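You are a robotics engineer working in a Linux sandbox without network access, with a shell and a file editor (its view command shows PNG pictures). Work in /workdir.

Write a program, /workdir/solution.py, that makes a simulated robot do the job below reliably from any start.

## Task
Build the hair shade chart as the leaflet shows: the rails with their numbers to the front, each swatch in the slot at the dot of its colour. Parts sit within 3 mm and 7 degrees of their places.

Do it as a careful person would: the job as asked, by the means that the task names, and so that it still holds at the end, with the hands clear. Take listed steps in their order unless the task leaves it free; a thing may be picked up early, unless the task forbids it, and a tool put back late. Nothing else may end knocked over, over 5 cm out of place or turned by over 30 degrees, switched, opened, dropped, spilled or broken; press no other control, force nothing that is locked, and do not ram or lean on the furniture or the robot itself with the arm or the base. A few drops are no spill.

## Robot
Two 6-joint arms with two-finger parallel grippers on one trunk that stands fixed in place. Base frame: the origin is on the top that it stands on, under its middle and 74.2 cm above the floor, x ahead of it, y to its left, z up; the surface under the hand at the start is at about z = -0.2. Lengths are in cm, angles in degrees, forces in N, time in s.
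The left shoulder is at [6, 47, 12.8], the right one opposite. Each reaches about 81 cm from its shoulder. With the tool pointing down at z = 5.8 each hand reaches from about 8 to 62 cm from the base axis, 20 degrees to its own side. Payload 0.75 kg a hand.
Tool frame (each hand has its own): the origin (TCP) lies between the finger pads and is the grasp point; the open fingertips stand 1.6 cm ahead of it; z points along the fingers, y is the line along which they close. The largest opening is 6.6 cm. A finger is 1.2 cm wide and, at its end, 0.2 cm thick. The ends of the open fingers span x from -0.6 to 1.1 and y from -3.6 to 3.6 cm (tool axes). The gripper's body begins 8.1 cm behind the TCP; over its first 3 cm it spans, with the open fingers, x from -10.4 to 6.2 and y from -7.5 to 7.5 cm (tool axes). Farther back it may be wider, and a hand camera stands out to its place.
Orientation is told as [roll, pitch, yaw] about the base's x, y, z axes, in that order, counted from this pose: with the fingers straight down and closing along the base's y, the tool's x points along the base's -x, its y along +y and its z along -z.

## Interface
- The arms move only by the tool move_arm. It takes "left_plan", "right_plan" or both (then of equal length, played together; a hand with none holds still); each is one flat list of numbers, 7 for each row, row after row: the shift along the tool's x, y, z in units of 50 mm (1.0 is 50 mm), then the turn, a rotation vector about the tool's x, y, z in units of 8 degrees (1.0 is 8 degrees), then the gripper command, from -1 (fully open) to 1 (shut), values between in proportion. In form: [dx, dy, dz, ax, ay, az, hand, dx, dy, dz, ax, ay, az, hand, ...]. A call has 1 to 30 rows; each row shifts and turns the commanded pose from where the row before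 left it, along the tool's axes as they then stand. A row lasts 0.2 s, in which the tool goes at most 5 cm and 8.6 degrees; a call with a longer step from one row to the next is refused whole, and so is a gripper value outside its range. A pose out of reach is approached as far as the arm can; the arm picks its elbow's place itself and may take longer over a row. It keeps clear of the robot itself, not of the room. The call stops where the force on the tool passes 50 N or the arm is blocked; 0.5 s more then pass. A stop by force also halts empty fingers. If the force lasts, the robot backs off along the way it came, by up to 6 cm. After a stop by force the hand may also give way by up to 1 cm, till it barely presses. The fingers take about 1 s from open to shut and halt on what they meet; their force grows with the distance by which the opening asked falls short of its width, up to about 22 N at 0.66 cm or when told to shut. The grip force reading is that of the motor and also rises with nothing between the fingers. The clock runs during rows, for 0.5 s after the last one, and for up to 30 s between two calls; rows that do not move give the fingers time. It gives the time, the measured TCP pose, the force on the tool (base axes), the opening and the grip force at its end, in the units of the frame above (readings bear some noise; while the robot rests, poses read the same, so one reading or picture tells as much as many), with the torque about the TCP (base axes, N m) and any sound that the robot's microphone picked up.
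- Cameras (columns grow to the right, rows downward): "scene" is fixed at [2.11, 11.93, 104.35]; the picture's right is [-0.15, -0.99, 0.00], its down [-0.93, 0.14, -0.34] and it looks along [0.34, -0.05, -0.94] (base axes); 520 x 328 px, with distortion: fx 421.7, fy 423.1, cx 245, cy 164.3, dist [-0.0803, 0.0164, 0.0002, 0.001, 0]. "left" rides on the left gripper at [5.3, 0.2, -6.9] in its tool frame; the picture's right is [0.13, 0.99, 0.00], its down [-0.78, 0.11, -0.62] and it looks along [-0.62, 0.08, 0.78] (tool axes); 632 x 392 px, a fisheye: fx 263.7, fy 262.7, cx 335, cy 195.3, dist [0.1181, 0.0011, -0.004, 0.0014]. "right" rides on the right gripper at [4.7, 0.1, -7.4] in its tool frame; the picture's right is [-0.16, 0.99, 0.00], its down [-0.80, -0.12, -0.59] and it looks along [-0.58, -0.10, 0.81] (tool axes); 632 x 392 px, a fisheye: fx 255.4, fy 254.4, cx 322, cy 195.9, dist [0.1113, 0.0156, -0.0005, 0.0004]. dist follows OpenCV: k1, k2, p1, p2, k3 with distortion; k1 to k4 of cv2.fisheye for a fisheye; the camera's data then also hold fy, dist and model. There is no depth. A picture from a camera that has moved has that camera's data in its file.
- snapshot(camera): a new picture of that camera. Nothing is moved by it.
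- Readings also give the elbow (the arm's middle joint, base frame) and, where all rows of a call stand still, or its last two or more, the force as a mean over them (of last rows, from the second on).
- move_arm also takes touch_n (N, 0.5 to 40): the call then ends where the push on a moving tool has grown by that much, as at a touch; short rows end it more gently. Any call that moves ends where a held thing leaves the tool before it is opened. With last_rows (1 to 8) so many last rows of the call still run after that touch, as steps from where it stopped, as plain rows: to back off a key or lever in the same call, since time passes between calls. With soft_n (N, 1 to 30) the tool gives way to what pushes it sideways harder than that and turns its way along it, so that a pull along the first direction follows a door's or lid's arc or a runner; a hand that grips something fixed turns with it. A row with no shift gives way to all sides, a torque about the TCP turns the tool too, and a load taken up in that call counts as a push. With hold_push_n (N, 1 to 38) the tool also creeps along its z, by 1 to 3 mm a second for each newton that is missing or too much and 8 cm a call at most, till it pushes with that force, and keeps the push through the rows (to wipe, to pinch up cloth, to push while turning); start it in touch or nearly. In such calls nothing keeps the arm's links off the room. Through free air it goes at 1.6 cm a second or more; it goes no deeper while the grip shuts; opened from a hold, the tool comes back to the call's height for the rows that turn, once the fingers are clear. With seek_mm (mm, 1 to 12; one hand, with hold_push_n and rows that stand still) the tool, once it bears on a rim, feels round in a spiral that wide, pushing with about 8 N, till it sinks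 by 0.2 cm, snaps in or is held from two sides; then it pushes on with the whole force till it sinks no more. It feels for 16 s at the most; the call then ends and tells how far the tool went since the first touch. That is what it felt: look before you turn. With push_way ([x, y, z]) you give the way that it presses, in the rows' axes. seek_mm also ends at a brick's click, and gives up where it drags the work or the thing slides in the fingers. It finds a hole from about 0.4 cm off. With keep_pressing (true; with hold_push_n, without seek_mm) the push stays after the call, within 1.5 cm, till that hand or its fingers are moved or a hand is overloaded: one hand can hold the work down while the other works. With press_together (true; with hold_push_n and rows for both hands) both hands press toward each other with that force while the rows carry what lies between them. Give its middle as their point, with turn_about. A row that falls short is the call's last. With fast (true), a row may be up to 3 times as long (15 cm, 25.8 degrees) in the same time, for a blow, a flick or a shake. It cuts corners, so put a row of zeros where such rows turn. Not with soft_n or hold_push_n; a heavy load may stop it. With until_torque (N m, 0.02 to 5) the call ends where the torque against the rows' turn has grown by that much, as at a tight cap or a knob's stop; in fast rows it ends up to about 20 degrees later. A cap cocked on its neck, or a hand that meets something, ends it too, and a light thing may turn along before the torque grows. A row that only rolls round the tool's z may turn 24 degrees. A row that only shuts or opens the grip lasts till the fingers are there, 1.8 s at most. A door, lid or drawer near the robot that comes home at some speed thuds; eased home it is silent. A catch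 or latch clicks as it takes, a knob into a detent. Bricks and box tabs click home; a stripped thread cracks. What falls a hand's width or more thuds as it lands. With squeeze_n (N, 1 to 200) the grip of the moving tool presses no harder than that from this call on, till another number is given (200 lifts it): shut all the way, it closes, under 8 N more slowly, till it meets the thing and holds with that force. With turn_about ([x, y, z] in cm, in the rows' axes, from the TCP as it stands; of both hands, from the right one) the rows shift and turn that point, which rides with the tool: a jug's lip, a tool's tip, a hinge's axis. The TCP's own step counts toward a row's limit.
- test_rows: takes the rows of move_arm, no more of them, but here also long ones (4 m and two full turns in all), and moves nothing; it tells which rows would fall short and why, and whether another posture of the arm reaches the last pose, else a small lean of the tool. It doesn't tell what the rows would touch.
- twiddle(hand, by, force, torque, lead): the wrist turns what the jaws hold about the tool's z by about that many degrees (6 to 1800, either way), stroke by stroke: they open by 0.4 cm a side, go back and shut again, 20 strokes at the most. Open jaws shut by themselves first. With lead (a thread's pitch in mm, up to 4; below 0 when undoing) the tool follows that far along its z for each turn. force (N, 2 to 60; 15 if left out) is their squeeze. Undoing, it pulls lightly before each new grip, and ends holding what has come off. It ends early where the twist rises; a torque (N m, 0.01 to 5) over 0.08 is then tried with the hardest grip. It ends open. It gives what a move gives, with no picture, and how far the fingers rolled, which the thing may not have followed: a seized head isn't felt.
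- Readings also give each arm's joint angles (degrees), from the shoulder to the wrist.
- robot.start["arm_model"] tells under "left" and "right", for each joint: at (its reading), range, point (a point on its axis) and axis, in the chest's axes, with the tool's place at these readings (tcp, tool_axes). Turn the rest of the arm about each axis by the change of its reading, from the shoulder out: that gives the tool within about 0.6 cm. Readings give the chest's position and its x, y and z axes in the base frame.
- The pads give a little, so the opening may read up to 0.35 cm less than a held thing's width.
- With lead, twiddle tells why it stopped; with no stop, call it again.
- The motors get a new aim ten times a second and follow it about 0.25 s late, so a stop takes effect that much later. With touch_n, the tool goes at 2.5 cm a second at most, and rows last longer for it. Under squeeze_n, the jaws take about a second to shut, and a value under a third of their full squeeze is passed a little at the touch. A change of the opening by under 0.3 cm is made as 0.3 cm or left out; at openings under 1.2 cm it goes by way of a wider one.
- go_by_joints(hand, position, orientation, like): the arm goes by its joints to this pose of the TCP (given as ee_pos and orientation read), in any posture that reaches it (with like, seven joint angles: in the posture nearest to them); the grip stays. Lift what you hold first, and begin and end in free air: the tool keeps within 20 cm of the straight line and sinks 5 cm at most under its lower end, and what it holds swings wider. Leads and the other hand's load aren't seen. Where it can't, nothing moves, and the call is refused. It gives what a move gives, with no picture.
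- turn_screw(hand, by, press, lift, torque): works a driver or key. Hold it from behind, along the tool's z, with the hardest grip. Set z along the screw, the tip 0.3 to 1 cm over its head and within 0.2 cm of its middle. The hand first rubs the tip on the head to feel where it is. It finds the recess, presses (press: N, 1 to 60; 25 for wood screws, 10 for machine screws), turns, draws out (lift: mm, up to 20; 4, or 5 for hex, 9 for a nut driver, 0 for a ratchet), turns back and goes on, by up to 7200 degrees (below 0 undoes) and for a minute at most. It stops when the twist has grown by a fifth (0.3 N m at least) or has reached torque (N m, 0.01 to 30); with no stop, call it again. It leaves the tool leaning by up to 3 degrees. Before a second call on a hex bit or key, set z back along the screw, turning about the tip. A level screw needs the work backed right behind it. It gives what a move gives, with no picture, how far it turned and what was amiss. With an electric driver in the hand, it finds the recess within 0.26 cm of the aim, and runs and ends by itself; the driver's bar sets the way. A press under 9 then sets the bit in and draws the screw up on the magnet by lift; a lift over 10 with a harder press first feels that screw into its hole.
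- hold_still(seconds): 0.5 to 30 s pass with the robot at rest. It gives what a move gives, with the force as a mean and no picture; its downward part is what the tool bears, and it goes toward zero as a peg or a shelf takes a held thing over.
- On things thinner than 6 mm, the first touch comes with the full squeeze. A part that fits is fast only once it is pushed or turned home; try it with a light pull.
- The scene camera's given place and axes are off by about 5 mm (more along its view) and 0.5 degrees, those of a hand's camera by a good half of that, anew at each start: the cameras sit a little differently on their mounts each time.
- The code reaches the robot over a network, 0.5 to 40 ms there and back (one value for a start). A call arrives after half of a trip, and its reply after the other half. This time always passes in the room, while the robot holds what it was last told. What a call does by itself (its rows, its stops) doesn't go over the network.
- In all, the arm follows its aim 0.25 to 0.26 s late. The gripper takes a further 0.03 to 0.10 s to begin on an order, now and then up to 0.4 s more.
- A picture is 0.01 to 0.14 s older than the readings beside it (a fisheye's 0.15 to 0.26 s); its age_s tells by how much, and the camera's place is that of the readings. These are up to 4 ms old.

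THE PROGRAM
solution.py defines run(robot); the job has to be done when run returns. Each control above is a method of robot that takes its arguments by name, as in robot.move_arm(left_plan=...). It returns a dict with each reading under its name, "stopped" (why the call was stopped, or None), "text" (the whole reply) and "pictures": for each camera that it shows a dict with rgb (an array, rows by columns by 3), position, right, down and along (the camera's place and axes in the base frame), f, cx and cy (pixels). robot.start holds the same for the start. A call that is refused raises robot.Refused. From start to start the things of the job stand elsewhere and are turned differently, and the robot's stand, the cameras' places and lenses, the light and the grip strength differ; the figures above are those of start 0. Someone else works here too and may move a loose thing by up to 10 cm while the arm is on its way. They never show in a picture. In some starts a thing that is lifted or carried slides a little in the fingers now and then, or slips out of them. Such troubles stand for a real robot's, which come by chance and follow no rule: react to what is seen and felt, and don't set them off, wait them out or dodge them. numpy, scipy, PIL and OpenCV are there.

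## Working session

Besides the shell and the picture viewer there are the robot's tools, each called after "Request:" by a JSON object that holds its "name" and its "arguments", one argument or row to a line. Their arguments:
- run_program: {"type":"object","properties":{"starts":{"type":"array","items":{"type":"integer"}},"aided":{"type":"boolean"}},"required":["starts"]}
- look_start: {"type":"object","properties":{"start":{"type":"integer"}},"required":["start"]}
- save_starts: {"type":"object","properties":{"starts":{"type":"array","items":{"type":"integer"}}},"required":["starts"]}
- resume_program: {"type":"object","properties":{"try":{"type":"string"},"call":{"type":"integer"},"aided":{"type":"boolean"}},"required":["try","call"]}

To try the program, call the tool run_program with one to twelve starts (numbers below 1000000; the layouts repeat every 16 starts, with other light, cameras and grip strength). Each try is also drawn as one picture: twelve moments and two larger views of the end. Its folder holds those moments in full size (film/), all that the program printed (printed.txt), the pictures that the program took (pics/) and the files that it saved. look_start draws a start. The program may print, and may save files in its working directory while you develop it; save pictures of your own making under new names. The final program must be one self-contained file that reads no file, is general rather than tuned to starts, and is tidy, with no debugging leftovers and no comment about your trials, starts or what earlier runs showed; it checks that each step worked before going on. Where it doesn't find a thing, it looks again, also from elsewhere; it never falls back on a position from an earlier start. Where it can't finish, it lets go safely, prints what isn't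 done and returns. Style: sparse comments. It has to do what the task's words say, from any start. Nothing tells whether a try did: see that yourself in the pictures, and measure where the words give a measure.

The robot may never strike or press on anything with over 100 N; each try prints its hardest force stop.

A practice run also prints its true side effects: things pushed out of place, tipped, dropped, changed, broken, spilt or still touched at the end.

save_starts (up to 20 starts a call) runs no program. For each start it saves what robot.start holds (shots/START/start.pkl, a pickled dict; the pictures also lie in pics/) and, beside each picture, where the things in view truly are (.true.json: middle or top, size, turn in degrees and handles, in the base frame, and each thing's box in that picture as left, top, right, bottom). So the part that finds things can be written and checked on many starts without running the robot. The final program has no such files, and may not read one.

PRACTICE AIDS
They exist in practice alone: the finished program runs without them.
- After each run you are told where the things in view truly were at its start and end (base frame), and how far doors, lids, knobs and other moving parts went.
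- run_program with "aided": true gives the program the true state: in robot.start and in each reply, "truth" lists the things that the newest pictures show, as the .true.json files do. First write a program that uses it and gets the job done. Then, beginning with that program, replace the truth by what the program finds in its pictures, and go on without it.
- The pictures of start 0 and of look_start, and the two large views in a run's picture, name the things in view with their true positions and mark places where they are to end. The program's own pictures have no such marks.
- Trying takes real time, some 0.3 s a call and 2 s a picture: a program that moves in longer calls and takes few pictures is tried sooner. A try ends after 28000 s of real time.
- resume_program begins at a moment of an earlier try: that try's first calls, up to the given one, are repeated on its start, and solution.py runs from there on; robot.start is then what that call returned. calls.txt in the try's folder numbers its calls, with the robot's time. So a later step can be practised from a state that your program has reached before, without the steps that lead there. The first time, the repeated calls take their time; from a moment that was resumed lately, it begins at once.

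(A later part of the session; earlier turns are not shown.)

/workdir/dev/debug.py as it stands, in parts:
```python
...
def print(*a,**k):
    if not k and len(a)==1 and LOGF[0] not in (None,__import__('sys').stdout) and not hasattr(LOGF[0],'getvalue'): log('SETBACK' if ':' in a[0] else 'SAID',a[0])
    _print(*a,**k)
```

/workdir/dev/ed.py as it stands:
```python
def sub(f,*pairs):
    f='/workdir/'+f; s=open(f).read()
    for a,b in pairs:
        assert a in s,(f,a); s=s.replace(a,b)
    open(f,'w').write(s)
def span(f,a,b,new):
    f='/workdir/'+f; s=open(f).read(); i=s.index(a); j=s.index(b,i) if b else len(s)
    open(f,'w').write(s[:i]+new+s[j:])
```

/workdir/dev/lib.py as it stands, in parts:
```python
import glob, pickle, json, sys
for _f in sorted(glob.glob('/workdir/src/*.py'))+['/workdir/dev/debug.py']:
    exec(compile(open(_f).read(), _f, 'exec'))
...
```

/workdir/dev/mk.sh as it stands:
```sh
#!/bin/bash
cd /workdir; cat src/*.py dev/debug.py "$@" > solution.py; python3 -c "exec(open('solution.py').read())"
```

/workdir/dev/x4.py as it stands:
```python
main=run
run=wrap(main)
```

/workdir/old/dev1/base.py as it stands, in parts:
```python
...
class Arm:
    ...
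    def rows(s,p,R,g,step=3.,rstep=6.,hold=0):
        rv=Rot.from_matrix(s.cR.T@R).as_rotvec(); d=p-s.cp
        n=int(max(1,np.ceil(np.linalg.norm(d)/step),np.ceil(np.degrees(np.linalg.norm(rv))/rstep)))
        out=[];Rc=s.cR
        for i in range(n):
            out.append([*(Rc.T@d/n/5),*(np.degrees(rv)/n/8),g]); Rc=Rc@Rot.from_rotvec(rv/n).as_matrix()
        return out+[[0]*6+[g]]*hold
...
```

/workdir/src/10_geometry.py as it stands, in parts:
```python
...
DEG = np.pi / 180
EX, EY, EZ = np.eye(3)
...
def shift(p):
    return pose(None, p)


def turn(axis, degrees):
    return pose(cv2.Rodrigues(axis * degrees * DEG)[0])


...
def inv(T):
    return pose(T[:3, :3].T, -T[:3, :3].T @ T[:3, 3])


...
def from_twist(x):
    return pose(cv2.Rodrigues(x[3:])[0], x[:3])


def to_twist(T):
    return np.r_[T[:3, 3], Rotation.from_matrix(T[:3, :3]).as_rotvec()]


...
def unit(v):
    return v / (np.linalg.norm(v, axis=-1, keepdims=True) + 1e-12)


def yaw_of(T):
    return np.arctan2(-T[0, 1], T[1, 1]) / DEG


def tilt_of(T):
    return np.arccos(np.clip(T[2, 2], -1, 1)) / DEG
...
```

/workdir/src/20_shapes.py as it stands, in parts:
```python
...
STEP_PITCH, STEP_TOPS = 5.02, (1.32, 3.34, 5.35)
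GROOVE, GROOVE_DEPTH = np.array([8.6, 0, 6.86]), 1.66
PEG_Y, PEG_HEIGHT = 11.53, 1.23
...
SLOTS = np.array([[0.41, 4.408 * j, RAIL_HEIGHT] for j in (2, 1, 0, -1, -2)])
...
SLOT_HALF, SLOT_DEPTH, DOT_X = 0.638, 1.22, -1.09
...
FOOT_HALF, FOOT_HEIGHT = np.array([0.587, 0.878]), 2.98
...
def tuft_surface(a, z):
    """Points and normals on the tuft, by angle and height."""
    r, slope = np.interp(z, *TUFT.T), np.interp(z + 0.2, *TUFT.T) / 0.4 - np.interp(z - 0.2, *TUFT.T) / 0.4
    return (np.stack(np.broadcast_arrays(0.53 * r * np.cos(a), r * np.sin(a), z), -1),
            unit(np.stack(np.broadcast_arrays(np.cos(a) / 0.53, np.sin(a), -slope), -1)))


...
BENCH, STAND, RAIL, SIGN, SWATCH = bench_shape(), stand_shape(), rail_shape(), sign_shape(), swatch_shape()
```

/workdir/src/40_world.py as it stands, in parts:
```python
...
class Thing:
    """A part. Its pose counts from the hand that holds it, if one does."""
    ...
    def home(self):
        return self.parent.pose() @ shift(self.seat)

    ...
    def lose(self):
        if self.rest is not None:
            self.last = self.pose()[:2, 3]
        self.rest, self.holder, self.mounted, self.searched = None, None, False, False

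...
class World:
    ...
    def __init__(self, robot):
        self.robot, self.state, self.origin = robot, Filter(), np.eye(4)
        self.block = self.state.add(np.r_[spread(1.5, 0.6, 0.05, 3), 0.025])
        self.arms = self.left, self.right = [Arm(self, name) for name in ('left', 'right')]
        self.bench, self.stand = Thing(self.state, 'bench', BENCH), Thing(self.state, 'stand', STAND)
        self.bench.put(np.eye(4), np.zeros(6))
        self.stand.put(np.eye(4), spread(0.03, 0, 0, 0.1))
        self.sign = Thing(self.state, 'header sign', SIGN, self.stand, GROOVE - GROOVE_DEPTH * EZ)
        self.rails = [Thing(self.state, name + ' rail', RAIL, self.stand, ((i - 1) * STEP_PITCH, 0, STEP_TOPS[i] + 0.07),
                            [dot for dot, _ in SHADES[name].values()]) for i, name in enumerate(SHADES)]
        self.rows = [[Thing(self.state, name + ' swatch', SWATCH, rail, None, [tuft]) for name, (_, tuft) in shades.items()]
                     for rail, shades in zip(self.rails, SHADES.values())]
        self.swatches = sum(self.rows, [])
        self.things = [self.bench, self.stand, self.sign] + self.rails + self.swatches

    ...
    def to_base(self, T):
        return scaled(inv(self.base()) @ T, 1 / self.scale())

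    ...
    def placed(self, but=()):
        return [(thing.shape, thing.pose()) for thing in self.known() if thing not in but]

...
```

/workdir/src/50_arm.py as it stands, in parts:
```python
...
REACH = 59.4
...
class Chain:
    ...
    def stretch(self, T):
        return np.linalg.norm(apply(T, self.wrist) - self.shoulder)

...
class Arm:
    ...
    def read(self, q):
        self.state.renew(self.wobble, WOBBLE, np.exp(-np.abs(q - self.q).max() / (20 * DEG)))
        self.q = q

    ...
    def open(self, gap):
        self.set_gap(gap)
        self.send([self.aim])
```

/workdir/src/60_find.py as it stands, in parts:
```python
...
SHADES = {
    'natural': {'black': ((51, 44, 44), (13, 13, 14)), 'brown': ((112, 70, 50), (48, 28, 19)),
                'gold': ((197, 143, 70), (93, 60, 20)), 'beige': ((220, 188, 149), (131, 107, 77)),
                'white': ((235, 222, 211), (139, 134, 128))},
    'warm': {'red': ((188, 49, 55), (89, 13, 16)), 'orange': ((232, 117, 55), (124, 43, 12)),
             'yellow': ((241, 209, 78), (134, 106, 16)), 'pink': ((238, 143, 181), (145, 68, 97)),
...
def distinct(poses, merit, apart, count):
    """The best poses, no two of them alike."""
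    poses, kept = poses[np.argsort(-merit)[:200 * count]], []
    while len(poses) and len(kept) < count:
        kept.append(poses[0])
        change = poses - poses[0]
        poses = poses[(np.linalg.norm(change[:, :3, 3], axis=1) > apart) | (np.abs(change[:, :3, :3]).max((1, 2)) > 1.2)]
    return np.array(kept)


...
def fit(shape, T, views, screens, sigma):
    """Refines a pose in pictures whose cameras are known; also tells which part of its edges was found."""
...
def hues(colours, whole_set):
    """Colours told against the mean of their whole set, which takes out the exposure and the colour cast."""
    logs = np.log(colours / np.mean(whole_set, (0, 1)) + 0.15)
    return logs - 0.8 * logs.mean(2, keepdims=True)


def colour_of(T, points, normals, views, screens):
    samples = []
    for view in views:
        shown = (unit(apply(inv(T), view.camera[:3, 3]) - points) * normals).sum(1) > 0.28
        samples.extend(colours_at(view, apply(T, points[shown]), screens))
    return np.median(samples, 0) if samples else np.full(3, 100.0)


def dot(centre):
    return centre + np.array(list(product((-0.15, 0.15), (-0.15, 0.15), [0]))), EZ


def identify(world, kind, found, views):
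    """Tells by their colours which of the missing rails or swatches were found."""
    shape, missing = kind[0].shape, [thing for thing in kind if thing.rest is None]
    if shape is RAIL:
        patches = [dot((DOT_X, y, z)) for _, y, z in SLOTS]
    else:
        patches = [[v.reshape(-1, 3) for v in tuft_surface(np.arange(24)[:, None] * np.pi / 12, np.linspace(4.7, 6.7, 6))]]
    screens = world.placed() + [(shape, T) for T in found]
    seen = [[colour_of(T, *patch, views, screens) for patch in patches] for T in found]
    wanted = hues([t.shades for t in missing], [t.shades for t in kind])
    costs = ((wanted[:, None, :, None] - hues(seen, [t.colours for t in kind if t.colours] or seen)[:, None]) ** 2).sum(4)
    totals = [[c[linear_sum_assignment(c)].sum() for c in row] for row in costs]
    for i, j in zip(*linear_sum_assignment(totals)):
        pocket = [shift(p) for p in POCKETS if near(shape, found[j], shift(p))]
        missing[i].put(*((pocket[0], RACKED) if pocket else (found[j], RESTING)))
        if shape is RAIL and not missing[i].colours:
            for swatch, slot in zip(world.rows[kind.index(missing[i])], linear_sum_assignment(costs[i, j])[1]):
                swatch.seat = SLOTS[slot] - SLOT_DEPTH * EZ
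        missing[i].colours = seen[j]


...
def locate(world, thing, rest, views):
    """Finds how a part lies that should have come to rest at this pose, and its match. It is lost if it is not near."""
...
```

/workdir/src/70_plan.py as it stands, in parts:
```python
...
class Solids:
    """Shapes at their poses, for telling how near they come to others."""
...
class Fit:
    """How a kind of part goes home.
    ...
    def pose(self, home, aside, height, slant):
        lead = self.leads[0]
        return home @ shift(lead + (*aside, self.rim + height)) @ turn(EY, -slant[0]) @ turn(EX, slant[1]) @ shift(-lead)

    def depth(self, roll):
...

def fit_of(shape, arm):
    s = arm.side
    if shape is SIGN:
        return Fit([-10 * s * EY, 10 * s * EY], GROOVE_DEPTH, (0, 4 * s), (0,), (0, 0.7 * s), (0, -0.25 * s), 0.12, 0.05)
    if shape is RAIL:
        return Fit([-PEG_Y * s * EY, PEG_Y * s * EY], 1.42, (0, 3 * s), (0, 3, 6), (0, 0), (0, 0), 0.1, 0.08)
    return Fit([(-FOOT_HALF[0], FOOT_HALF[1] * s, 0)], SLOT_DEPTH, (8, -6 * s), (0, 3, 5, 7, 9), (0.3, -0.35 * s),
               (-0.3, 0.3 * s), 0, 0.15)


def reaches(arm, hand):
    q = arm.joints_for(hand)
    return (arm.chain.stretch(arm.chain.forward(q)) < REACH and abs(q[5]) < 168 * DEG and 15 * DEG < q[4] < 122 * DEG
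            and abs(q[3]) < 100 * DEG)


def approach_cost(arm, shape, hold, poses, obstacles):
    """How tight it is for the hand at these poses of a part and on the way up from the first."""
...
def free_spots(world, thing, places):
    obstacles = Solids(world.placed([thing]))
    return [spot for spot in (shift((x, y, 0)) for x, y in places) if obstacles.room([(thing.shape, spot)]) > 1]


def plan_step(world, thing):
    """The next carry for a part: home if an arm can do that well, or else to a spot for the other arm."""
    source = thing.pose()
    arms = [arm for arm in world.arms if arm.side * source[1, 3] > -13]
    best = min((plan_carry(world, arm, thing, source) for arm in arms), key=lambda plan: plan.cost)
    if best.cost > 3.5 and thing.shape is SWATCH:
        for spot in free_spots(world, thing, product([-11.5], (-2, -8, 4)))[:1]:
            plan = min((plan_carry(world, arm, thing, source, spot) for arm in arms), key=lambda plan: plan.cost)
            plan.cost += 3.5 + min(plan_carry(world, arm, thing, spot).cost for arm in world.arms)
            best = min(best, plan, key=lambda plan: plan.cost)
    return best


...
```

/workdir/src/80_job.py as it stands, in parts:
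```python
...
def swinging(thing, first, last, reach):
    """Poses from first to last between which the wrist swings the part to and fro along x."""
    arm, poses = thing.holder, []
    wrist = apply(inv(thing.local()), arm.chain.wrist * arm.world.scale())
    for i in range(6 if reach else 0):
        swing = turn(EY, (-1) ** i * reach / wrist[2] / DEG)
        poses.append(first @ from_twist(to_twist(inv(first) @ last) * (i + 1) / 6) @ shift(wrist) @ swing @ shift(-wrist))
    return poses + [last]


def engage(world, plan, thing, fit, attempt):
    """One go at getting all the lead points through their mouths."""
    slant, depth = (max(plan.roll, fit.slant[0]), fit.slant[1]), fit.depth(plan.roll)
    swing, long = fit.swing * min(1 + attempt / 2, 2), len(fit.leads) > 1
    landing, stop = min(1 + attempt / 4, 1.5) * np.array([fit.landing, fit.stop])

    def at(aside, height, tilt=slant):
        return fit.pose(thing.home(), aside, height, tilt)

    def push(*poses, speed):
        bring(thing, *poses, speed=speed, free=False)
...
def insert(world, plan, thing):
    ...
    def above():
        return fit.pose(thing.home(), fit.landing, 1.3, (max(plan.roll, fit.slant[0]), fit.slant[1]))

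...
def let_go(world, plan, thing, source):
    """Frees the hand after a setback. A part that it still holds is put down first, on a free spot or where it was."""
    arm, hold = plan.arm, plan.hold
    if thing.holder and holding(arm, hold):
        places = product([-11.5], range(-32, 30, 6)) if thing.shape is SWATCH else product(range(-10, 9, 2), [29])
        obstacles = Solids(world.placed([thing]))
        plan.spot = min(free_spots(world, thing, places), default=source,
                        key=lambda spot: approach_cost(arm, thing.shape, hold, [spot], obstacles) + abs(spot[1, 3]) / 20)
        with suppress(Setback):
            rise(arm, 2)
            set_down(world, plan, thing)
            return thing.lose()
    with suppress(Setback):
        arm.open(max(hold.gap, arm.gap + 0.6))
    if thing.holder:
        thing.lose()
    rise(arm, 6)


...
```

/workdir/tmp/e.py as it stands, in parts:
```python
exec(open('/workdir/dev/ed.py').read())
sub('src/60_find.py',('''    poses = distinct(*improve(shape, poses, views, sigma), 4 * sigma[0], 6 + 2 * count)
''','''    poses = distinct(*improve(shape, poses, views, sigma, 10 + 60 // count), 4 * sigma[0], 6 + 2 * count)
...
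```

View /workdir/tmp/v.png

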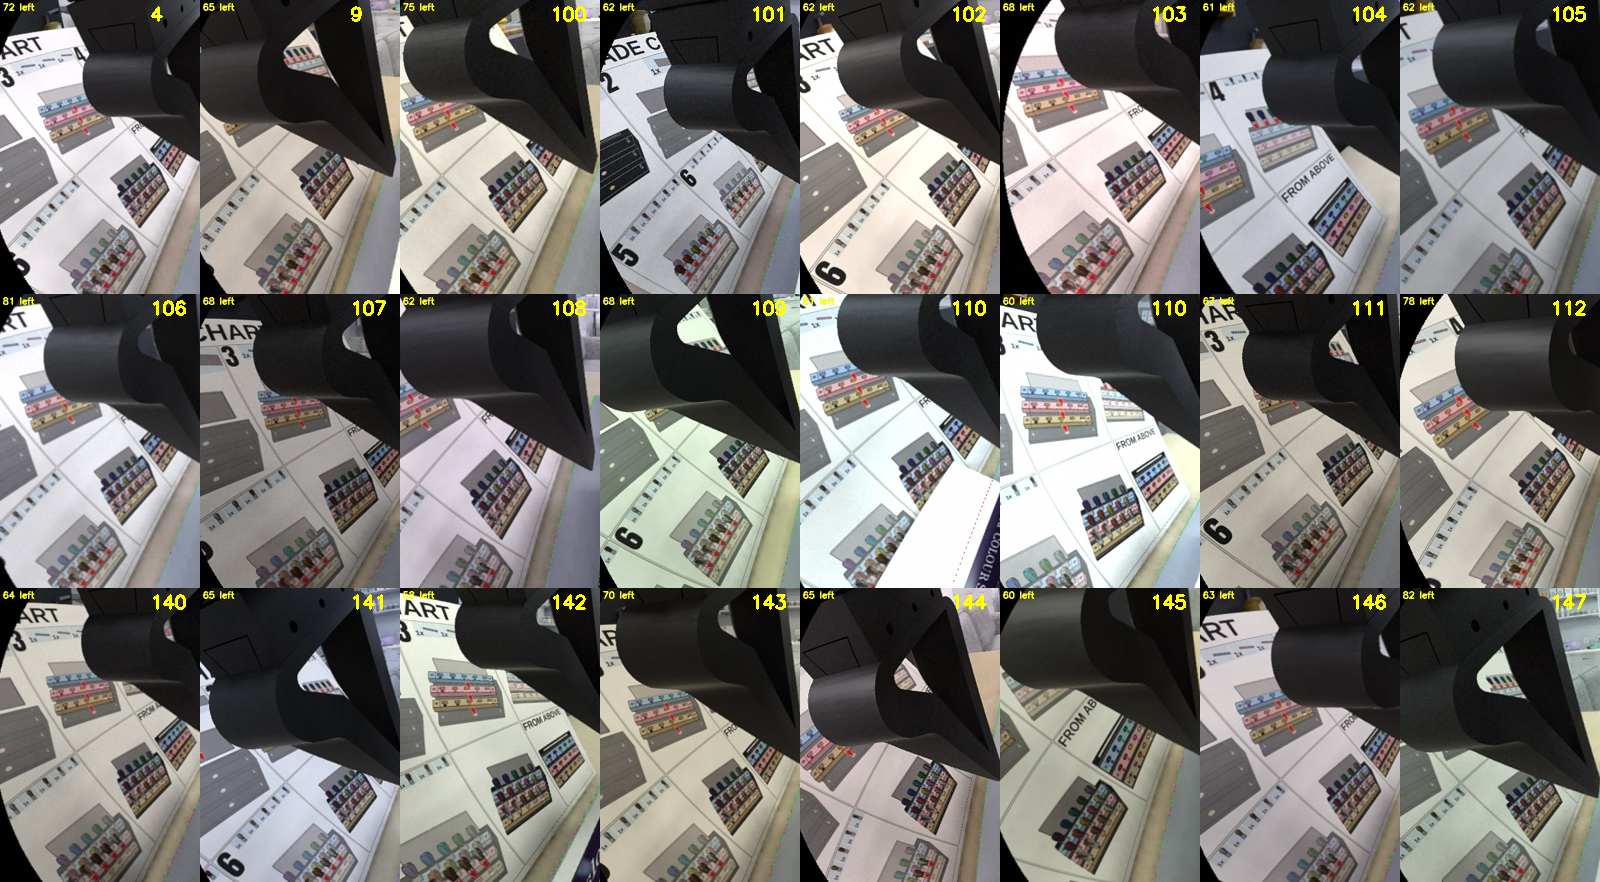

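```bash
cd /workdir && cp -r src old/src_026 && cat > dev/lint.py <<'EOF'
import ast,glob,re,collections
src=''.join(open(f).read() for f in sorted(glob.glob('/workdir/src/*.py')))
tree=ast.parse(src); words=collections.Counter(re.findall(r'[A-Za-z_]\w*',src))
for n in ast.walk(tree):
    if isinstance(n,(ast.FunctionDef,ast.ClassDef)) and words[n.name]<2 and n.name!='run': print('unused def',n.name)
    if isinstance(n,ast.FunctionDef):
        st={x.id for x in ast.walk(n) if isinstance(x,ast.Name) and isinstance(x.ctx,ast.Store)}|{a.arg for a in n.args.args}
        ld={x.id for x in ast.walk(n) if isinstance(x,ast.Name) and isinstance(x.ctx,ast.Load)}
        if st-ld-{'_','self'}: print('unused local',n.name,st-ld)
ld={x.id for x in ast.walk(tree) if isinstance(x,ast.Name) and isinstance(x.ctx,ast.Load)}
print('unused global',{x.id for n in tree.body if isinstance(n,ast.Assign) for x in ast.walk(n) if isinstance(x,ast.Name) and isinstance(x.ctx,ast.Store)}-ld)
print('unused attr',{x.attr for x in ast.walk(tree) if isinstance(x,ast.Attribute) and isinstance(x.ctx,ast.Store)}-{x.attr for x in ast.walk(tree) if isinstance(x,ast.Attribute) and isinstance(x.ctx,ast.Load)})
for f in sorted(glob.glob('/workdir/src/*.py')):
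    for i,l in enumerate(open(f),1):
        if len(l)>121: print(f[13:],i,l,end='')
EOF
python3 dev/lint.py
```

```text
unused def yaw_of
unused global set()
unused attr set()
40_world.py 109         self.rails = [Thing(self.state, name + ' rail', RAIL, self.stand, ((i - 1) * STEP_PITCH, 0, STEP_TOPS[i] + 0.07),
40_world.py 111         self.rows = [[Thing(self.state, name + ' swatch', SWATCH, rail, None, [tuft]) for name, (_, tuft) in shades.items()]
50_arm.py 36         return shift(unit(out * (1, 1, 0)) * min(0, np.sqrt((REACH + 0.35) ** 2 - out[2] ** 2) - np.hypot(*out[:2]))) @ T
60_find.py 71         lying[:, :3, :3], lying[:, 2, 3] = flat[:, :3, :3] @ Rotation.from_euler('yx', angles).as_matrix(), height.min(1)
60_find.py 82         poses = poses[(np.linalg.norm(change[:, :3, 3], axis=1) > apart) | (np.abs(change[:, :3, :3]).max((1, 2)) > 1.2)]
60_find.py 179         patches = [[v.reshape(-1, 3) for v in tuft_surface(np.arange(24)[:, None] * np.pi / 12, np.linspace(4.7, 6.7, 6))]]
60_find.py 183     costs = ((wanted[:, None, :, None] - hues(seen, [t.colours for t in kind if t.colours] or seen)[:, None]) ** 2).sum(4)
70_plan.py 29         self.grip, self.width, self.gap, self.lean, self.camera, self.cost = grip, width, width + spare, lean, camera, cost
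70_plan.py 42         return [Hold(shift((0, y, SIGN_HEIGHT - 2)), 2 * SIGN_HALF, 2.0, lean, camera, abs(lean - 5) / 15 + y / 3 - camera / 2)
70_plan.py 68         return home @ shift(lead + (*aside, self.rim + height)) @ turn(EY, -slant[0]) @ turn(EX, slant[1]) @ shift(-lead)
70_plan.py 81         return Fit([-10 * s * EY, 10 * s * EY], GROOVE_DEPTH, (0, 4 * s), (0,), (0, 0.7 * s), (0, -0.25 * s), 0.12, 0.05)
70_plan.py 100     stretched = max(0, arm.chain.stretch(arm.world.to_base(hands[len(poses) - 1])) - REACH + (2.5 if shape is SIGN else 1))
70_plan.py 115                         fit.pose(home, fit.landing, -0.3, (max(roll, fit.slant[0]), fit.slant[1]))]) for roll in fit.rolls]
75_look.py 40              [(-6, 12, 22, -30), (-2, 14, 21, -80), (0, 31, 21, -90), (-8, 32, 20, -40), (-12, 29, 19), (-3, 24, 21, 10)]),
75_look.py 65     if thing.seat is not None and thing.parent.rest is not None and np.linalg.norm(thing.last - thing.home()[:2, 3]) < 6:
80_job.py 106         poses.append(first @ from_twist(to_twist(inv(first) @ last) * (i + 1) / 6) @ shift(wrist) @ swing @ shift(-wrist))
80_job.py 183                         key=lambda spot: approach_cost(arm, thing.shape, hold, [spot], obstacles) + abs(spot[1, 3]) / 20)
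```

```bash
cd /workdir && python3 - <<'EOF'
exec(open('dev/ed.py').read())
sub('src/10_geometry.py',("""def yaw_of(T):
    return np.arctan2(-T[0, 1], T[1, 1]) / DEG


""",""))
open('/workdir/dev/debug.py','a').write("def yaw_of(T): return np.arctan2(-T[0, 1], T[1, 1]) / DEG\n")
span('src/40_world.py',"        self.rails = [Thing","        self.swatches =","""        self.rails, self.rows = [], []
        for step, (tone, shades) in enumerate(SHADES.items()):
            seat = (step - 1) * STEP_PITCH, 0, STEP_TOPS[step] + 0.07
            rail = Thing(self.state, tone + ' rail', RAIL, self.stand, seat, [dot for dot, _ in shades.values()])
            self.rails.append(rail)
            self.rows.append([Thing(self.state, name + ' swatch', SWATCH, rail, None, [tuft])
                              for name, (_, tuft) in shades.items()])
""")
sub('src/50_arm.py',("""        return shift(unit(out * (1, 1, 0)) * min(0, np.sqrt((REACH + 0.35) ** 2 - out[2] ** 2) - np.hypot(*out[:2]))) @ T
""","""        excess = np.hypot(*out[:2]) - np.sqrt((REACH + 0.35) ** 2 - out[2] ** 2)
        return shift(-max(0, excess) * unit(out * (1, 1, 0))) @ T
"""))
sub('src/60_find.py',("""        lying[:, :3, :3], lying[:, 2, 3] = flat[:, :3, :3] @ Rotation.from_euler('yx', angles).as_matrix(), height.min(1)
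""","""        lying[:, :3, :3] = flat[:, :3, :3] @ Rotation.from_euler('yx', angles).as_matrix()
        lying[:, 2, 3] = height.min(1)
"""),
("""        change = poses - poses[0]
        poses = poses[(np.linalg.norm(change[:, :3, 3], axis=1) > apart) | (np.abs(change[:, :3, :3]).max((1, 2)) > 1.2)]
""","""        change = (poses - poses[0])[:, :3]
        poses = poses[(np.linalg.norm(change[..., 3], axis=1) > apart) | (np.abs(change[..., :3]).max((1, 2)) > 1.2)]
"""),
("""def dot(centre):
    return centre + np.array(list(product((-0.15, 0.15), (-0.15, 0.15), [0]))), EZ
""",'''def colour_patches(shape):
    """Points and normals on each of a rail's dots, or on a swatch's tuft."""
    if shape is RAIL:
        square = np.array(list(product((-0.15, 0.15), (-0.15, 0.15), [0])))
        return [(square + (DOT_X, y, z), EZ) for _, y, z in SLOTS]
    points, normals = tuft_surface(np.arange(24)[:, None] * np.pi / 12, np.linspace(4.7, 6.7, 6))
    return [(points.reshape(-1, 3), normals.reshape(-1, 3))]
'''))
span('src/60_find.py',"    if shape is RAIL:\n        patches =","    totals =","""    screens = world.placed() + [(shape, T) for T in found]
    seen = [[colour_of(T, *patch, views, screens) for patch in colour_patches(shape)] for T in found]
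    wanted = hues([t.shades for t in missing], [t.shades for t in kind])
    offered = hues(seen, [t.colours for t in kind if t.colours] or seen)
    costs = ((wanted[:, None, :, None] - offered[:, None]) ** 2).sum(4)
""")
sub('src/70_plan.py',("""        self.grip, self.width, self.gap, self.lean, self.camera, self.cost = grip, width, width + spare, lean, camera, cost
""","""        self.grip, self.width, self.gap = grip, width, width + spare
        self.lean, self.camera, self.cost = lean, camera, cost
"""),
("""2.0, lean, camera, abs(lean - 5) / 15""","""2.0, lean, camera,
                     abs(lean - 5) / 15"""),
("""        lead = self.leads[0]
        return home @ shift(lead + (*aside, self.rim + height)) @ turn(EY, -slant[0]) @ turn(EX, slant[1]) @ shift(-lead)
""","""        lead, tilt = self.leads[0], turn(EY, -slant[0]) @ turn(EX, slant[1])
        return home @ shift(lead + (*aside, self.rim + height)) @ tilt @ shift(-lead)

    def entry_slant(self, roll):
        return max(roll, self.slant[0]), self.slant[1]
"""),
("""    stretched = max(0, arm.chain.stretch(arm.world.to_base(hands[len(poses) - 1])) - REACH + (2.5 if shape is SIGN else 1))
    return 25 * (0.5 - room) ** 2 + 30 * max(0, 0.05 - room) + stretched ** 2
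""","""    reserve = REACH - arm.chain.stretch(arm.world.to_base(hands[len(poses) - 1]))
    return 25 * (0.5 - room) ** 2 + 30 * max(0, 0.05 - room) + max(0, (2.5 if shape is SIGN else 1) - reserve) ** 2
"""),
("(max(roll, fit.slant[0]), fit.slant[1]))])","fit.entry_slant(roll))])"))
span('src/70_plan.py',"def fit_of(","def reaches","""def fit_of(shape, arm):
    s = arm.side
    if shape is SIGN:
        return Fit(leads=[-10 * s * EY, 10 * s * EY], rim=GROOVE_DEPTH, slant=(0, 4 * s), rolls=(0,),
                   landing=(0, 0.7 * s), stop=(0, -0.25 * s), swing=0.12, aim=0.05)
    if shape is RAIL:
        return Fit(leads=[-PEG_Y * s * EY, PEG_Y * s * EY], rim=1.42, slant=(0, 3 * s), rolls=(0, 3, 6),
                   landing=(0, 0), stop=(0, 0), swing=0.1, aim=0.08)
    return Fit(leads=[(-FOOT_HALF[0], FOOT_HALF[1] * s, 0)], rim=SLOT_DEPTH, slant=(8, -6 * s), rolls=(0, 3, 5, 7, 9),
               landing=(0.3, -0.35 * s), stop=(-0.3, 0.3 * s), swing=0, aim=0.15)


""")
sub('src/75_look.py',("(-8, 32, 20, -40), (-12, 29, 19), (-3, 24, 21, 10)]),","(-8, 32, 20, -40), (-12, 29, 19),\n              (-3, 24, 21, 10)]),"),
("""    if thing.seat is not None and thing.parent.rest is not None and np.linalg.norm(thing.last - thing.home()[:2, 3]) < 6:
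        if locate(world, thing, thing.home(), views) < 0.8 and not thing.mounted:
            thing.lose()
""","""    if thing.seat is None or thing.parent.rest is None or np.linalg.norm(thing.last - thing.home()[:2, 3]) > 6:
        return False
    if locate(world, thing, thing.home(), views) < 0.8 and not thing.mounted:
        thing.lose()
"""))
sub('src/80_job.py',("""        swing = turn(EY, (-1) ** i * reach / wrist[2] / DEG)
        poses.append(first @ from_twist(to_twist(inv(first) @ last) * (i + 1) / 6) @ shift(wrist) @ swing @ shift(-wrist))
""","""        swing = shift(wrist) @ turn(EY, (-1) ** i * reach / wrist[2] / DEG) @ shift(-wrist)
        poses.append(first @ from_twist(to_twist(inv(first) @ last) * (i + 1) / 6) @ swing)
"""),
("slant, depth = (max(plan.roll, fit.slant[0]), fit.slant[1]),","slant, depth = fit.entry_slant(plan.roll),"),
("1.3, (max(plan.roll, fit.slant[0]), fit.slant[1]))","1.3, fit.entry_slant(plan.roll))"),
("""        places = product([-11.5], range(-32, 30, 6)) if thing.shape is SWATCH else product(range(-10, 9, 2), [29])
        obstacles = Solids(world.placed([thing]))
        plan.spot = min(free_spots(world, thing, places), default=source,
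                        key=lambda spot: approach_cost(arm, thing.shape, hold, [spot], obstacles) + abs(spot[1, 3]) / 20)
""","""        plan.spot = resting_place(world, plan, thing, source)
"""),
('''A part that it still holds is put down first, on a free spot or where it was."""''','''A part that it still holds is put down first."""'''))
sub('src/70_plan.py',("def plan_step(",'''def resting_place(world, plan, thing, source):
    """Where to put down a held part that cannot go home: on a free spot of the mat, or else where it came from."""
    def cost(spot):
        return approach_cost(plan.arm, thing.shape, plan.hold, [spot], obstacles) + abs(spot[1, 3]) / 20

    obstacles = Solids(world.placed([thing]))
    places = {SWATCH: product([-11.5], range(-32, 30, 6)), RAIL: product(range(-10, 9, 2), [29]), SIGN: []}
    return min(free_spots(world, thing, places[thing.shape]), key=cost, default=source)


def plan_step('''))
import glob
fs=sorted(glob.glob('/workdir/src/*.py'))
for f in fs:
    s=open(f).read().strip('\n')+('\n\n\n' if f!=fs[-1] else '\n'); open(f,'w').write(s)
EOF
python3 dev/lint.py; export OMP_NUM_THREADS=1; python3 dev/smoke.py dev/x4.py 008_start1 | tail -1; cat dev/smoke.py
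```

```text
unused global set()
unused attr set()
The chart is complete.
# runs main() of a dev script against a fake robot that follows commands exactly; pictures tell nothing
exec(open('/workdir/dev/lib.py').read())
exec(open(sys.argv[1]).read())
run_=sys.argv[2] if len(sys.argv)>2 else RUNS[3]
class Fake:
    class Refused(Exception): pass
    def __init__(s): s.start=Replay(run_).start; s.w=None
    def move_arm(s,**k):
        r=dict(s.start); r['pictures']={}; r['text']='time_s'; r['stopped']=None
        for a in s.w.arms:
            q=a.joints
            if a.name+'_plan' in k:
                assert len(k[a.name+'_plan'])<=210
                rows=np.array(k[a.name+'_plan']).reshape(-1,7); aim=AIM[a.name]
                for x in rows:
                    aim=aim@from_twist(np.r_[x[:3]*5,x[3:6]*8*DEG]); c=a.chain.inverse(aim); m,h=a.play(c); q=np.clip(q,c-m-h,c-m+h)
                AIM[a.name]=aim
            T=a.chain.forward(q)
            r[a.name+'_ee_pos']=T[:3,3]; r[a.name+'_orientation']=Rotation.from_matrix((T@DOWN)[:3,:3]).as_euler('xyz',degrees=True)
            r[a.name+'_joint angles']=np.insert((q-a.zero)/DEG*[-a.side,1,1,-a.side,1,-a.side],2,0)
            r[a.name+'_finger_gap']=max((1-a.grip)*3.3,getattr(a,'fake',0))
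        return r
AIM={}
around('send',lambda a,*x,**k:AIM.update({a.name:a.aim}),None,Arm)
def survey(w): load(w,'/workdir/tmp/w_%s.pkl'%run_); F.w=w
def _l(s,arm,*d):
    CLOCK[1]+=1
    for t in s.things: t.match,t.seen=1,50
World.look=_l
gone=lambda w,v:[]
def locate(w,t,rest,v): t.mounted=near(t.shape,rest,t.home())
holding=lambda a,h:True
F=Fake(); os.chdir('/workdir/tmp/out'); main(Rec(F))
```

```bash
cd /workdir && bash dev/mk.sh dev/x4.py && cp -r src old/src_027
```

```text
(no output)
```

Request:
{"name": "run_program", "arguments": {
  "starts": [148,149,150,151,152,153,154,155],
  "aided": true
}}

```text
start 148: the program ran to its end; ended at 980 s after 462 calls; force stops 0; side effects: none; picture: runs/027_start148/film.png
truly, at the start (base frame, cm): header sign middle [37.0, 28.7, 5.4], turned 99.0 degrees; natural shade rail middle [31.5, 24.8, 1.2], turned -84.0 degrees; hair swatch middle [45.8, -34.7, 3.6], turned 99.0 degrees; hair swatch middle [29.5, -32.8, 3.6], turned -81.0 degrees; hair swatch middle [43.7, -21.5, 3.6], turned 99.0 degrees; hair swatch middle [28.1, -24.0, 3.6], turned -81.0 degrees; hair swatch middle [44.4, -25.9, 3.6], turned 101.0 degrees; warm shade rail middle [25.5, 25.3, 1.2], turned -81.0 degrees; hair swatch middle [35.3, -33.3, 3.6], turned 111.0 degrees; hair swatch middle [38.0, -35.9, 3.6], turned -81.0 degrees; hair swatch middle [28.8, -28.4, 3.6], turned -81.0 degrees; hair swatch middle [30.2, -37.2, 3.6], turned -81.0 degrees; hair swatch middle [35.2, -18.3, 3.6], turned 101.0 degrees; cool shade rail middle [19.0, 24.2, 1.2], turned -81.0 degrees; hair swatch middle [42.2, -30.7, 3.6], turned -75.0 degrees; hair swatch middle [27.4, -19.6, 3.6], turned -81.0 degrees
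truly, at the end (base frame, cm): header sign middle [40.1, 0.3, 10.2], turned 99.0 degrees; natural shade rail middle [27.6, -1.7, 2.5], turned -81.0 degrees; hair swatch middle [26.6, 6.4, 5.4], turned 99.0 degrees; hair swatch middle [27.3, 2.4, 5.4], turned -81.0 degrees; hair swatch middle [28.0, -1.7, 5.4], turned 100.0 degrees; hair swatch middle [28.6, -5.7, 5.4], turned -80.0 degrees; hair swatch middle [29.3, -9.8, 5.4], turned 99.0 degrees; warm shade rail middle [32.1, -1.0, 4.3], turned -81.0 degrees; hair swatch middle [31.2, 7.1, 7.3], turned 99.0 degrees; hair swatch middle [31.9, 3.2, 7.3], turned -81.0 degrees; hair swatch middle [32.5, -0.9, 7.3], turned -81.0 degrees; hair swatch middle [33.1, -4.9, 7.3], turned -81.0 degrees; hair swatch middle [33.8, -9.0, 7.3], turned 99.0 degrees; cool shade rail middle [36.7, -0.2, 6.2], turned -81.0 degrees; hair swatch middle [35.9, 7.9, 9.1], turned -81.0 degrees; hair swatch middle [36.5, 3.9, 9.1], turned -81.0 degrees
The chart is complete.

start 149: the program ran to its end; ended at 1205 s after 559 calls; force stops 0; side effects: none; picture: runs/027_start149/film.png
truly, at the start (base frame, cm): header sign middle [49.8, 32.1, 5.6], turned 85.0 degrees; natural shade rail middle [41.8, 31.1, 1.1], turned -93.0 degrees; hair swatch middle [40.0, -33.9, 3.8], turned -95.0 degrees; hair swatch middle [23.7, -27.6, 3.8], turned -95.0 degrees; hair swatch middle [40.9, -24.4, 3.8], turned -93.0 degrees; hair swatch middle [24.6, -18.1, 3.8], turned -95.0 degrees; hair swatch middle [41.4, -19.7, 3.8], turned 85.0 degrees; warm shade rail middle [35.0, 33.5, 1.1], turned -95.0 degrees; hair swatch middle [40.5, -29.2, 3.8], turned -95.0 degrees; hair swatch middle [30.7, -16.9, 3.8], turned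 -103.0 degrees; hair swatch middle [24.1, -22.8, 3.8], turned -95.0 degrees; hair swatch middle [23.2, -32.3, 3.8], turned -95.0 degrees; hair swatch middle [32.1, -28.4, 3.8], turned -99.0 degrees; cool shade rail middle [28.1, 34.2, 1.1], turned -95.0 degrees; hair swatch middle [29.1, -32.8, 3.8], turned -112.0 degrees; hair swatch middle [25.0, -13.4, 3.8], turned -95.0 degrees
truly, at the end (base frame, cm): header sign middle [43.4, 3.8, 10.8], turned 85.0 degrees; natural shade rail middle [30.0, 5.1, 2.5], turned -96.0 degrees; hair swatch middle [31.2, 13.8, 5.7], turned -96.0 degrees; hair swatch middle [30.8, 9.4, 5.7], turned -95.0 degrees; hair swatch middle [30.4, 5.1, 5.7], turned -96.0 degrees; hair swatch middle [30.0, 0.8, 5.7], turned -96.0 degrees; hair swatch middle [29.5, -3.6, 5.7], turned 85.0 degrees; warm shade rail middle [35.0, 4.7, 4.5], turned -95.0 degrees; hair swatch middle [33.7, -12.7, 1.9], turned 175.0 degrees; hair swatch middle [35.8, 9.0, 7.6], turned -95.0 degrees; hair swatch middle [35.3, 4.6, 7.6], turned -95.0 degrees; hair swatch middle [35.0, 0.3, 7.6], turned -95.0 degrees; hair swatch middle [34.5, -4.1, 7.6], turned -95.0 degrees; cool shade rail middle [39.8, 4.1, 6.5], turned -96.0 degrees; hair swatch middle [41.1, 12.8, 9.6], turned -96.0 degrees; hair swatch middle [40.7, 8.4, 9.6], turned -96.0 degrees
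red swatch: stopped in row 14 (right hand): the held thing left the tool; the commanded pose is now the measured one
Not in place: red swatch

start 150: the program ran to its end; ended at 1122 s after 503 calls; force stops 0; side effects: none; picture: runs/027_start150/film.png
truly, at the start (base frame, cm): header sign middle [46.6, 30.5, 5.4], turned 88.0 degrees; natural shade rail middle [39.1, 29.1, 1.2], turned -84.0 degrees; hair swatch middle [31.2, -31.7, 3.7], turned -115.0 degrees; hair swatch middle [25.5, -28.3, 3.7], turned -92.0 degrees; hair swatch middle [39.6, -18.0, 3.7], turned 107.0 degrees; hair swatch middle [25.7, -19.2, 3.7], turned -92.0 degrees; hair swatch middle [43.8, -27.9, 3.7], turned -106.0 degrees; warm shade rail middle [32.3, 30.9, 1.2], turned -92.0 degrees; hair swatch middle [38.6, -33.1, 3.7], turned 114.0 degrees; hair swatch middle [33.7, -24.0, 3.7], turned -92.0 degrees; hair swatch middle [25.6, -23.8, 3.7], turned -92.0 degrees; hair swatch middle [25.3, -32.9, 3.7], turned -92.0 degrees; hair swatch middle [33.6, -28.6, 3.7], turned -93.0 degrees; cool shade rail middle [25.6, 31.1, 1.2], turned -92.0 degrees; hair swatch middle [42.0, -15.1, 3.7], turned -94.0 degrees; hair swatch middle [25.8, -14.6, 3.7], turned -92.0 degrees
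truly, at the end (base frame, cm): header sign middle [42.3, 3.0, 10.4], turned 88.0 degrees; natural shade rail middle [29.3, 3.3, 2.5], turned -92.0 degrees; hair swatch middle [29.9, 11.7, 5.5], turned -92.0 degrees; hair swatch middle [29.7, 7.5, 5.5], turned -92.0 degrees; hair swatch middle [29.6, 3.3, 5.5], turned 89.0 degrees; hair swatch middle [29.6, -0.9, 5.5], turned -91.0 degrees; hair swatch middle [29.4, -5.1, 5.5], turned -92.0 degrees; warm shade rail middle [34.0, 3.2, 4.4], turned -92.0 degrees; hair swatch middle [34.6, 11.5, 7.4], turned 89.0 degrees; hair swatch middle [34.5, 7.3, 7.4], turned -92.0 degrees; hair swatch middle [34.4, 3.2, 7.4], turned -92.0 degrees; hair swatch middle [34.3, -1.0, 7.4], turned -92.0 degrees; hair swatch middle [34.2, -5.2, 7.4], turned -92.0 degrees; cool shade rail middle [38.8, 3.0, 6.3], turned -92.0 degrees; hair swatch middle [39.5, 11.4, 9.3], turned -92.0 degrees; hair swatch middle [39.4, 7.2, 9.3], turned -92.0 degrees
The chart is complete.

start 151: the program ran to its end; ended at 933 s after 453 calls; force stops 0; side effects: none; picture: runs/027_start151/film.png
truly, at the start (base frame, cm): header sign middle [41.9, 24.8, 5.2], turned 95.0 degrees; natural shade rail middle [35.5, 23.5, 1.0], turned -84.0 degrees; hair swatch middle [42.7, -24.6, 3.5], turned 95.0 degrees; hair swatch middle [27.6, -34.8, 3.5], turned -85.0 degrees; hair swatch middle [42.3, -20.1, 3.5], turned 95.0 degrees; hair swatch middle [26.9, -25.9, 3.5], turned -85.0 degrees; hair swatch middle [46.1, -37.6, 3.5], turned 81.0 degrees; warm shade rail middle [27.5, 24.8, 1.0], turned -84.0 degrees; hair swatch middle [40.9, -28.1, 3.5], turned 95.0 degrees; hair swatch middle [35.9, -38.6, 3.5], turned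 -85.0 degrees; hair swatch middle [27.3, -30.4, 3.5], turned -85.0 degrees; hair swatch middle [28.0, -39.3, 3.5], turned -85.0 degrees; hair swatch middle [35.2, -29.7, 3.5], turned 88.0 degrees; cool shade rail middle [21.4, 23.1, 1.0], turned -85.0 degrees; hair swatch middle [34.4, -20.8, 3.5], turned -88.0 degrees; hair swatch middle [26.5, -21.4, 3.5], turned -85.0 degrees
truly, at the end (base frame, cm): header sign middle [40.8, -2.5, 10.0], turned 95.0 degrees; natural shade rail middle [28.0, -3.5, 2.3], turned -85.0 degrees; hair swatch middle [27.7, 4.8, 5.2], turned 95.0 degrees; hair swatch middle [28.0, 0.7, 5.2], turned -85.0 degrees; hair swatch middle [28.4, -3.4, 5.2], turned 95.0 degrees; hair swatch middle [28.8, -7.5, 5.2], turned -85.0 degrees; hair swatch middle [29.1, -11.6, 5.2], turned 96.0 degrees; warm shade rail middle [32.6, -3.1, 4.2], turned -85.0 degrees; hair swatch middle [32.3, 5.2, 7.1], turned 95.0 degrees; hair swatch middle [32.7, 1.1, 7.1], turned -85.0 degrees; hair swatch middle [33.0, -3.0, 7.1], turned -85.0 degrees; hair swatch middle [33.4, -7.1, 7.1], turned -85.0 degrees; hair swatch middle [33.7, -11.2, 7.1], turned 95.0 degrees; cool shade rail middle [37.3, -2.8, 6.0], turned -85.0 degrees; hair swatch middle [37.1, 5.5, 9.0], turned -85.0 degrees; hair swatch middle [37.4, 1.4, 9.0], turned -85.0 degrees
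The chart is complete.

start 152: the program ran to its end; ended at 1173 s after 506 calls; force stops 0; side effects: none; picture: runs/027_start152/film.png
truly, at the start (base frame, cm): header sign middle [47.5, 28.2, 5.4], turned 84.0 degrees; natural shade rail middle [32.7, 29.8, 0.9], turned 84.0 degrees; hair swatch middle [28.6, -16.6, 3.6], turned -105.0 degrees; hair swatch middle [20.8, -31.0, 3.6], turned -96.0 degrees; hair swatch middle [29.6, -27.1, 3.6], turned 90.0 degrees; hair swatch middle [21.8, -21.5, 3.6], turned -96.0 degrees; hair swatch middle [27.0, -30.6, 3.6], turned -84.0 degrees; warm shade rail middle [39.5, 30.0, 0.9], turned 90.0 degrees; hair swatch middle [37.5, -32.7, 3.6], turned -96.0 degrees; hair swatch middle [28.6, -36.6, 3.6], turned -96.0 degrees; hair swatch middle [21.3, -26.2, 3.6], turned -96.0 degrees; hair swatch middle [20.3, -35.7, 3.6], turned -96.0 degrees; hair swatch middle [35.9, -27.0, 3.6], turned 76.0 degrees; cool shade rail middle [25.9, 30.5, 0.9], turned -96.0 degrees; hair swatch middle [37.0, -37.5, 3.6], turned -93.0 degrees; hair swatch middle [22.3, -16.8, 3.6], turned -96.0 degrees
truly, at the end (base frame, cm): header sign middle [40.8, 0.1, 10.5], turned 84.0 degrees; natural shade rail middle [27.4, 1.5, 2.3], turned -96.0 degrees; hair swatch middle [28.7, 10.1, 5.4], turned -96.0 degrees; hair swatch middle [28.2, 5.8, 5.4], turned -96.0 degrees; hair swatch middle [27.8, 1.5, 5.4], turned 83.0 degrees; hair swatch middle [27.3, -2.8, 5.4], turned -96.0 degrees; hair swatch middle [26.8, -7.2, 5.4], turned -96.0 degrees; warm shade rail middle [32.3, 1.0, 4.3], turned -96.0 degrees; hair swatch middle [33.6, 9.6, 7.4], turned -96.0 degrees; hair swatch middle [33.1, 5.3, 7.4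], turned -96.0 degrees; hair swatch middle [32.7, 0.9, 7.4], turned -96.0 degrees; hair swatch middle [32.2, -3.4, 7.4], turned -97.0 degrees; hair swatch middle [31.8, -7.7, 7.4], turned 83.0 degrees; cool shade rail middle [37.3, 0.5, 6.3], turned -96.0 degrees; hair swatch middle [38.6, 9.2, 9.4], turned -96.0 degrees; hair swatch middle [38.1, 4.8, 9.4], turned -96.0 degrees
warm rail: stopped in row 8 (left hand): the held thing left the tool; the commanded pose is now the measured one
warm rail: stopped in row 4 (left hand): the held thing left the tool; the commanded pose is now the measured one
The chart is complete.

start 153: the program ran to its end; ended at 1026 s after 457 calls; force stops 0; side effects: none; picture: runs/027_start153/film.png
truly, at the start (base frame, cm): header sign middle [48.6, 26.2, 5.6], turned 76.0 degrees; natural shade rail middle [34.8, 31.0, 1.2], turned 72.0 degrees; hair swatch middle [23.5, -25.3, 3.8], turned 76.0 degrees; hair swatch middle [14.3, -27.8, 3.8], turned -104.0 degrees; hair swatch middle [25.8, -16.3, 3.8], turned -104.0 degrees; hair swatch middle [16.6, -18.8, 3.8], turned -104.0 degrees; hair swatch middle [29.2, -36.4, 3.8], turned -99.0 degrees; warm shade rail middle [41.1, 28.1, 1.2], turned 76.0 degrees; hair swatch middle [31.5, -27.4, 3.8], turned -108.0 degrees; hair swatch middle [30.4, -31.9, 3.8], turned 76.0 degrees; hair swatch middle [15.5, -23.3, 3.8], turned -104.0 degrees; hair swatch middle [13.2, -32.4, 3.8], turned -104.0 degrees; hair swatch middle [21.2, -34.4, 3.8], turned -104.0 degrees; cool shade rail middle [27.9, 31.4, 1.2], turned -104.0 degrees; hair swatch middle [32.7, -22.9, 3.8], turned -101.0 degrees; hair swatch middle [17.8, -14.2, 3.8], turned -104.0 degrees
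truly, at the end (base frame, cm): header sign middle [38.2, -0.3, 10.7], turned 76.0 degrees; natural shade rail middle [25.3, 2.9, 2.6], turned -104.0 degrees; hair swatch middle [27.8, 11.1, 5.6], turned 76.0 degrees; hair swatch middle [26.7, 7.0, 5.6], turned -104.0 degrees; hair swatch middle [25.7, 2.8, 5.6], turned -104.0 degrees; hair swatch middle [24.7, -1.3, 5.6], turned -104.0 degrees; hair swatch middle [23.6, -5.5, 5.6], turned -104.0 degrees; warm shade rail middle [30.0, 1.7, 4.5], turned -104.0 degrees; hair swatch middle [32.5, 9.9, 7.6], turned -104.0 degrees; hair swatch middle [31.5, 5.8, 7.6], turned 76.0 degrees; hair swatch middle [30.4, 1.6, 7.6], turned -104.0 degrees; hair swatch middle [29.3, -2.5, 7.6], turned -104.0 degrees; hair swatch middle [28.3, -6.7, 7.6], turned -104.0 degrees; cool shade rail middle [34.8, 0.5, 6.5], turned -104.0 degrees; hair swatch middle [37.3, 8.7, 9.5], turned -104.0 degrees; hair swatch middle [36.2, 4.6, 9.5], turned -104.0 degrees
The chart is complete.

start 154: the program ran to its end; ended at 1116 s after 521 calls; force stops 0; side effects: none; picture: runs/027_start154/film.png
truly, at the start (base frame, cm): header sign middle [48.3, 29.6, 5.2], turned 80.0 degrees; natural shade rail middle [41.0, 29.2, 0.8], turned 73.0 degrees; hair swatch middle [35.1, -24.9, 3.4], turned 74.0 degrees; hair swatch middle [18.0, -26.6, 3.4], turned -100.0 degrees; hair swatch middle [27.8, -18.9, 3.4], turned 85.0 degrees; hair swatch middle [19.6, -17.4, 3.4], turned -100.0 degrees; hair swatch middle [35.9, -20.3, 3.4], turned -107.0 degrees; warm shade rail middle [34.7, 33.2, 0.8], turned 83.0 degrees; hair swatch middle [36.7, -15.7, 3.4], turned 80.0 degrees; hair swatch middle [33.4, -34.1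, 3.4], turned 80.0 degrees; hair swatch middle [18.8, -22.0, 3.4], turned -100.0 degrees; hair swatch middle [17.2, -31.2, 3.4], turned -100.0 degrees; hair swatch middle [26.1, -28.0, 3.4], turned -100.0 degrees; cool shade rail middle [27.2, 33.4, 0.8], turned -100.0 degrees; hair swatch middle [34.3, -29.5, 3.4], turned -100.0 degrees; hair swatch middle [20.5, -12.8, 3.4], turned -100.0 degrees
truly, at the end (base frame, cm): header sign middle [39.8, 2.4, 10.2], turned 80.0 degrees; natural shade rail middle [26.8, 4.8, 2.2], turned -100.0 degrees; hair swatch middle [28.7, 13.2, 5.2], turned 80.0 degrees; hair swatch middle [27.9, 8.9, 5.2], turned -100.0 degrees; hair swatch middle [27.2, 4.7, 5.2], turned 81.0 degrees; hair swatch middle [26.4, 0.5, 5.2], turned -101.0 degrees; hair swatch middle [25.7, -3.7, 5.2], turned -100.0 degrees; warm shade rail middle [31.5, 3.9, 4.1], turned -100.0 degrees; hair swatch middle [33.5, 12.2, 7.2], turned 80.0 degrees; hair swatch middle [32.7, 8.0, 7.2], turned 80.0 degrees; hair swatch middle [31.9, 3.8, 7.2], turned -100.0 degrees; hair swatch middle [31.1, -0.4, 7.2], turned -100.0 degrees; hair swatch middle [30.4, -4.6, 7.2], turned -100.0 degrees; cool shade rail middle [36.3, 3.1, 6.0], turned -100.0 degrees; hair swatch middle [38.2, 11.4, 9.1], turned -100.0 degrees; hair swatch middle [37.5, 7.2, 9.1], turned -100.0 degrees
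The chart is complete.

start 155: the program ran to its end; ended at 1143 s after 525 calls; force stops 0; side effects: none; picture: runs/027_start155/film.png
truly, at the start (base frame, cm): header sign middle [50.4, 25.8, 6.1], turned 81.0 degrees; natural shade rail middle [36.3, 28.5, 1.6], turned 78.0 degrees; hair swatch middle [27.1, -27.6, 4.2], turned 81.0 degrees; hair swatch middle [20.5, -31.3, 4.2], turned -99.0 degrees; hair swatch middle [28.0, -37.3, 4.2], turned 80.0 degrees; hair swatch middle [22.1, -22.0, 4.2], turned -99.0 degrees; hair swatch middle [28.0, -22.2, 4.2], turned 77.0 degrees; warm shade rail middle [42.5, 26.1, 1.6], turned 72.0 degrees; hair swatch middle [38.5, -24.7, 4.2], turned -106.0 degrees; hair swatch middle [37.1, -19.6, 4.2], turned 88.0 degrees; hair swatch middle [21.3, -26.6, 4.2], turned -99.0 degrees; hair swatch middle [19.8, -35.9, 4.2], turned -99.0 degrees; hair swatch middle [31.1, -18.7, 4.2], turned -95.0 degrees; cool shade rail middle [29.1, 29.3, 1.6], turned -99.0 degrees; hair swatch middle [33.9, -38.9, 4.2], turned 89.0 degrees; hair swatch middle [22.9, -17.4, 4.2], turned -99.0 degrees
truly, at the end (base frame, cm): header sign middle [42.1, -1.7, 11.2], turned 81.0 degrees; natural shade rail middle [29.0, 0.5, 3.0], turned -99.0 degrees; hair swatch middle [30.8, 9.0, 6.1], turned 81.0 degrees; hair swatch middle [30.1, 4.7, 6.1], turned -99.0 degrees; hair swatch middle [29.4, 0.5, 6.1], turned 80.0 degrees; hair swatch middle [28.7, -3.8, 6.1], turned -99.0 degrees; hair swatch middle [28.0, -8.1, 6.1], turned 81.0 degrees; warm shade rail middle [33.8, -0.3, 5.0], turned -99.0 degrees; hair swatch middle [35.6, 8.1, 8.1], turned -99.0 degrees; hair swatch middle [34.9, 3.9, 8.1], turned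 81.0 degrees; hair swatch middle [34.2, -0.4, 8.1], turned -99.0 degrees; hair swatch middle [33.5, -4.6, 8.1], turned -99.0 degrees; hair swatch middle [32.8, -8.9, 8.1], turned -99.0 degrees; cool shade rail middle [38.6, -1.1, 6.9], turned -99.0 degrees; hair swatch middle [40.4, 7.3, 10.0], turned 81.0 degrees; hair swatch middle [39.7, 3.1, 10.0], turned -99.0 degrees
The chart is complete.
```

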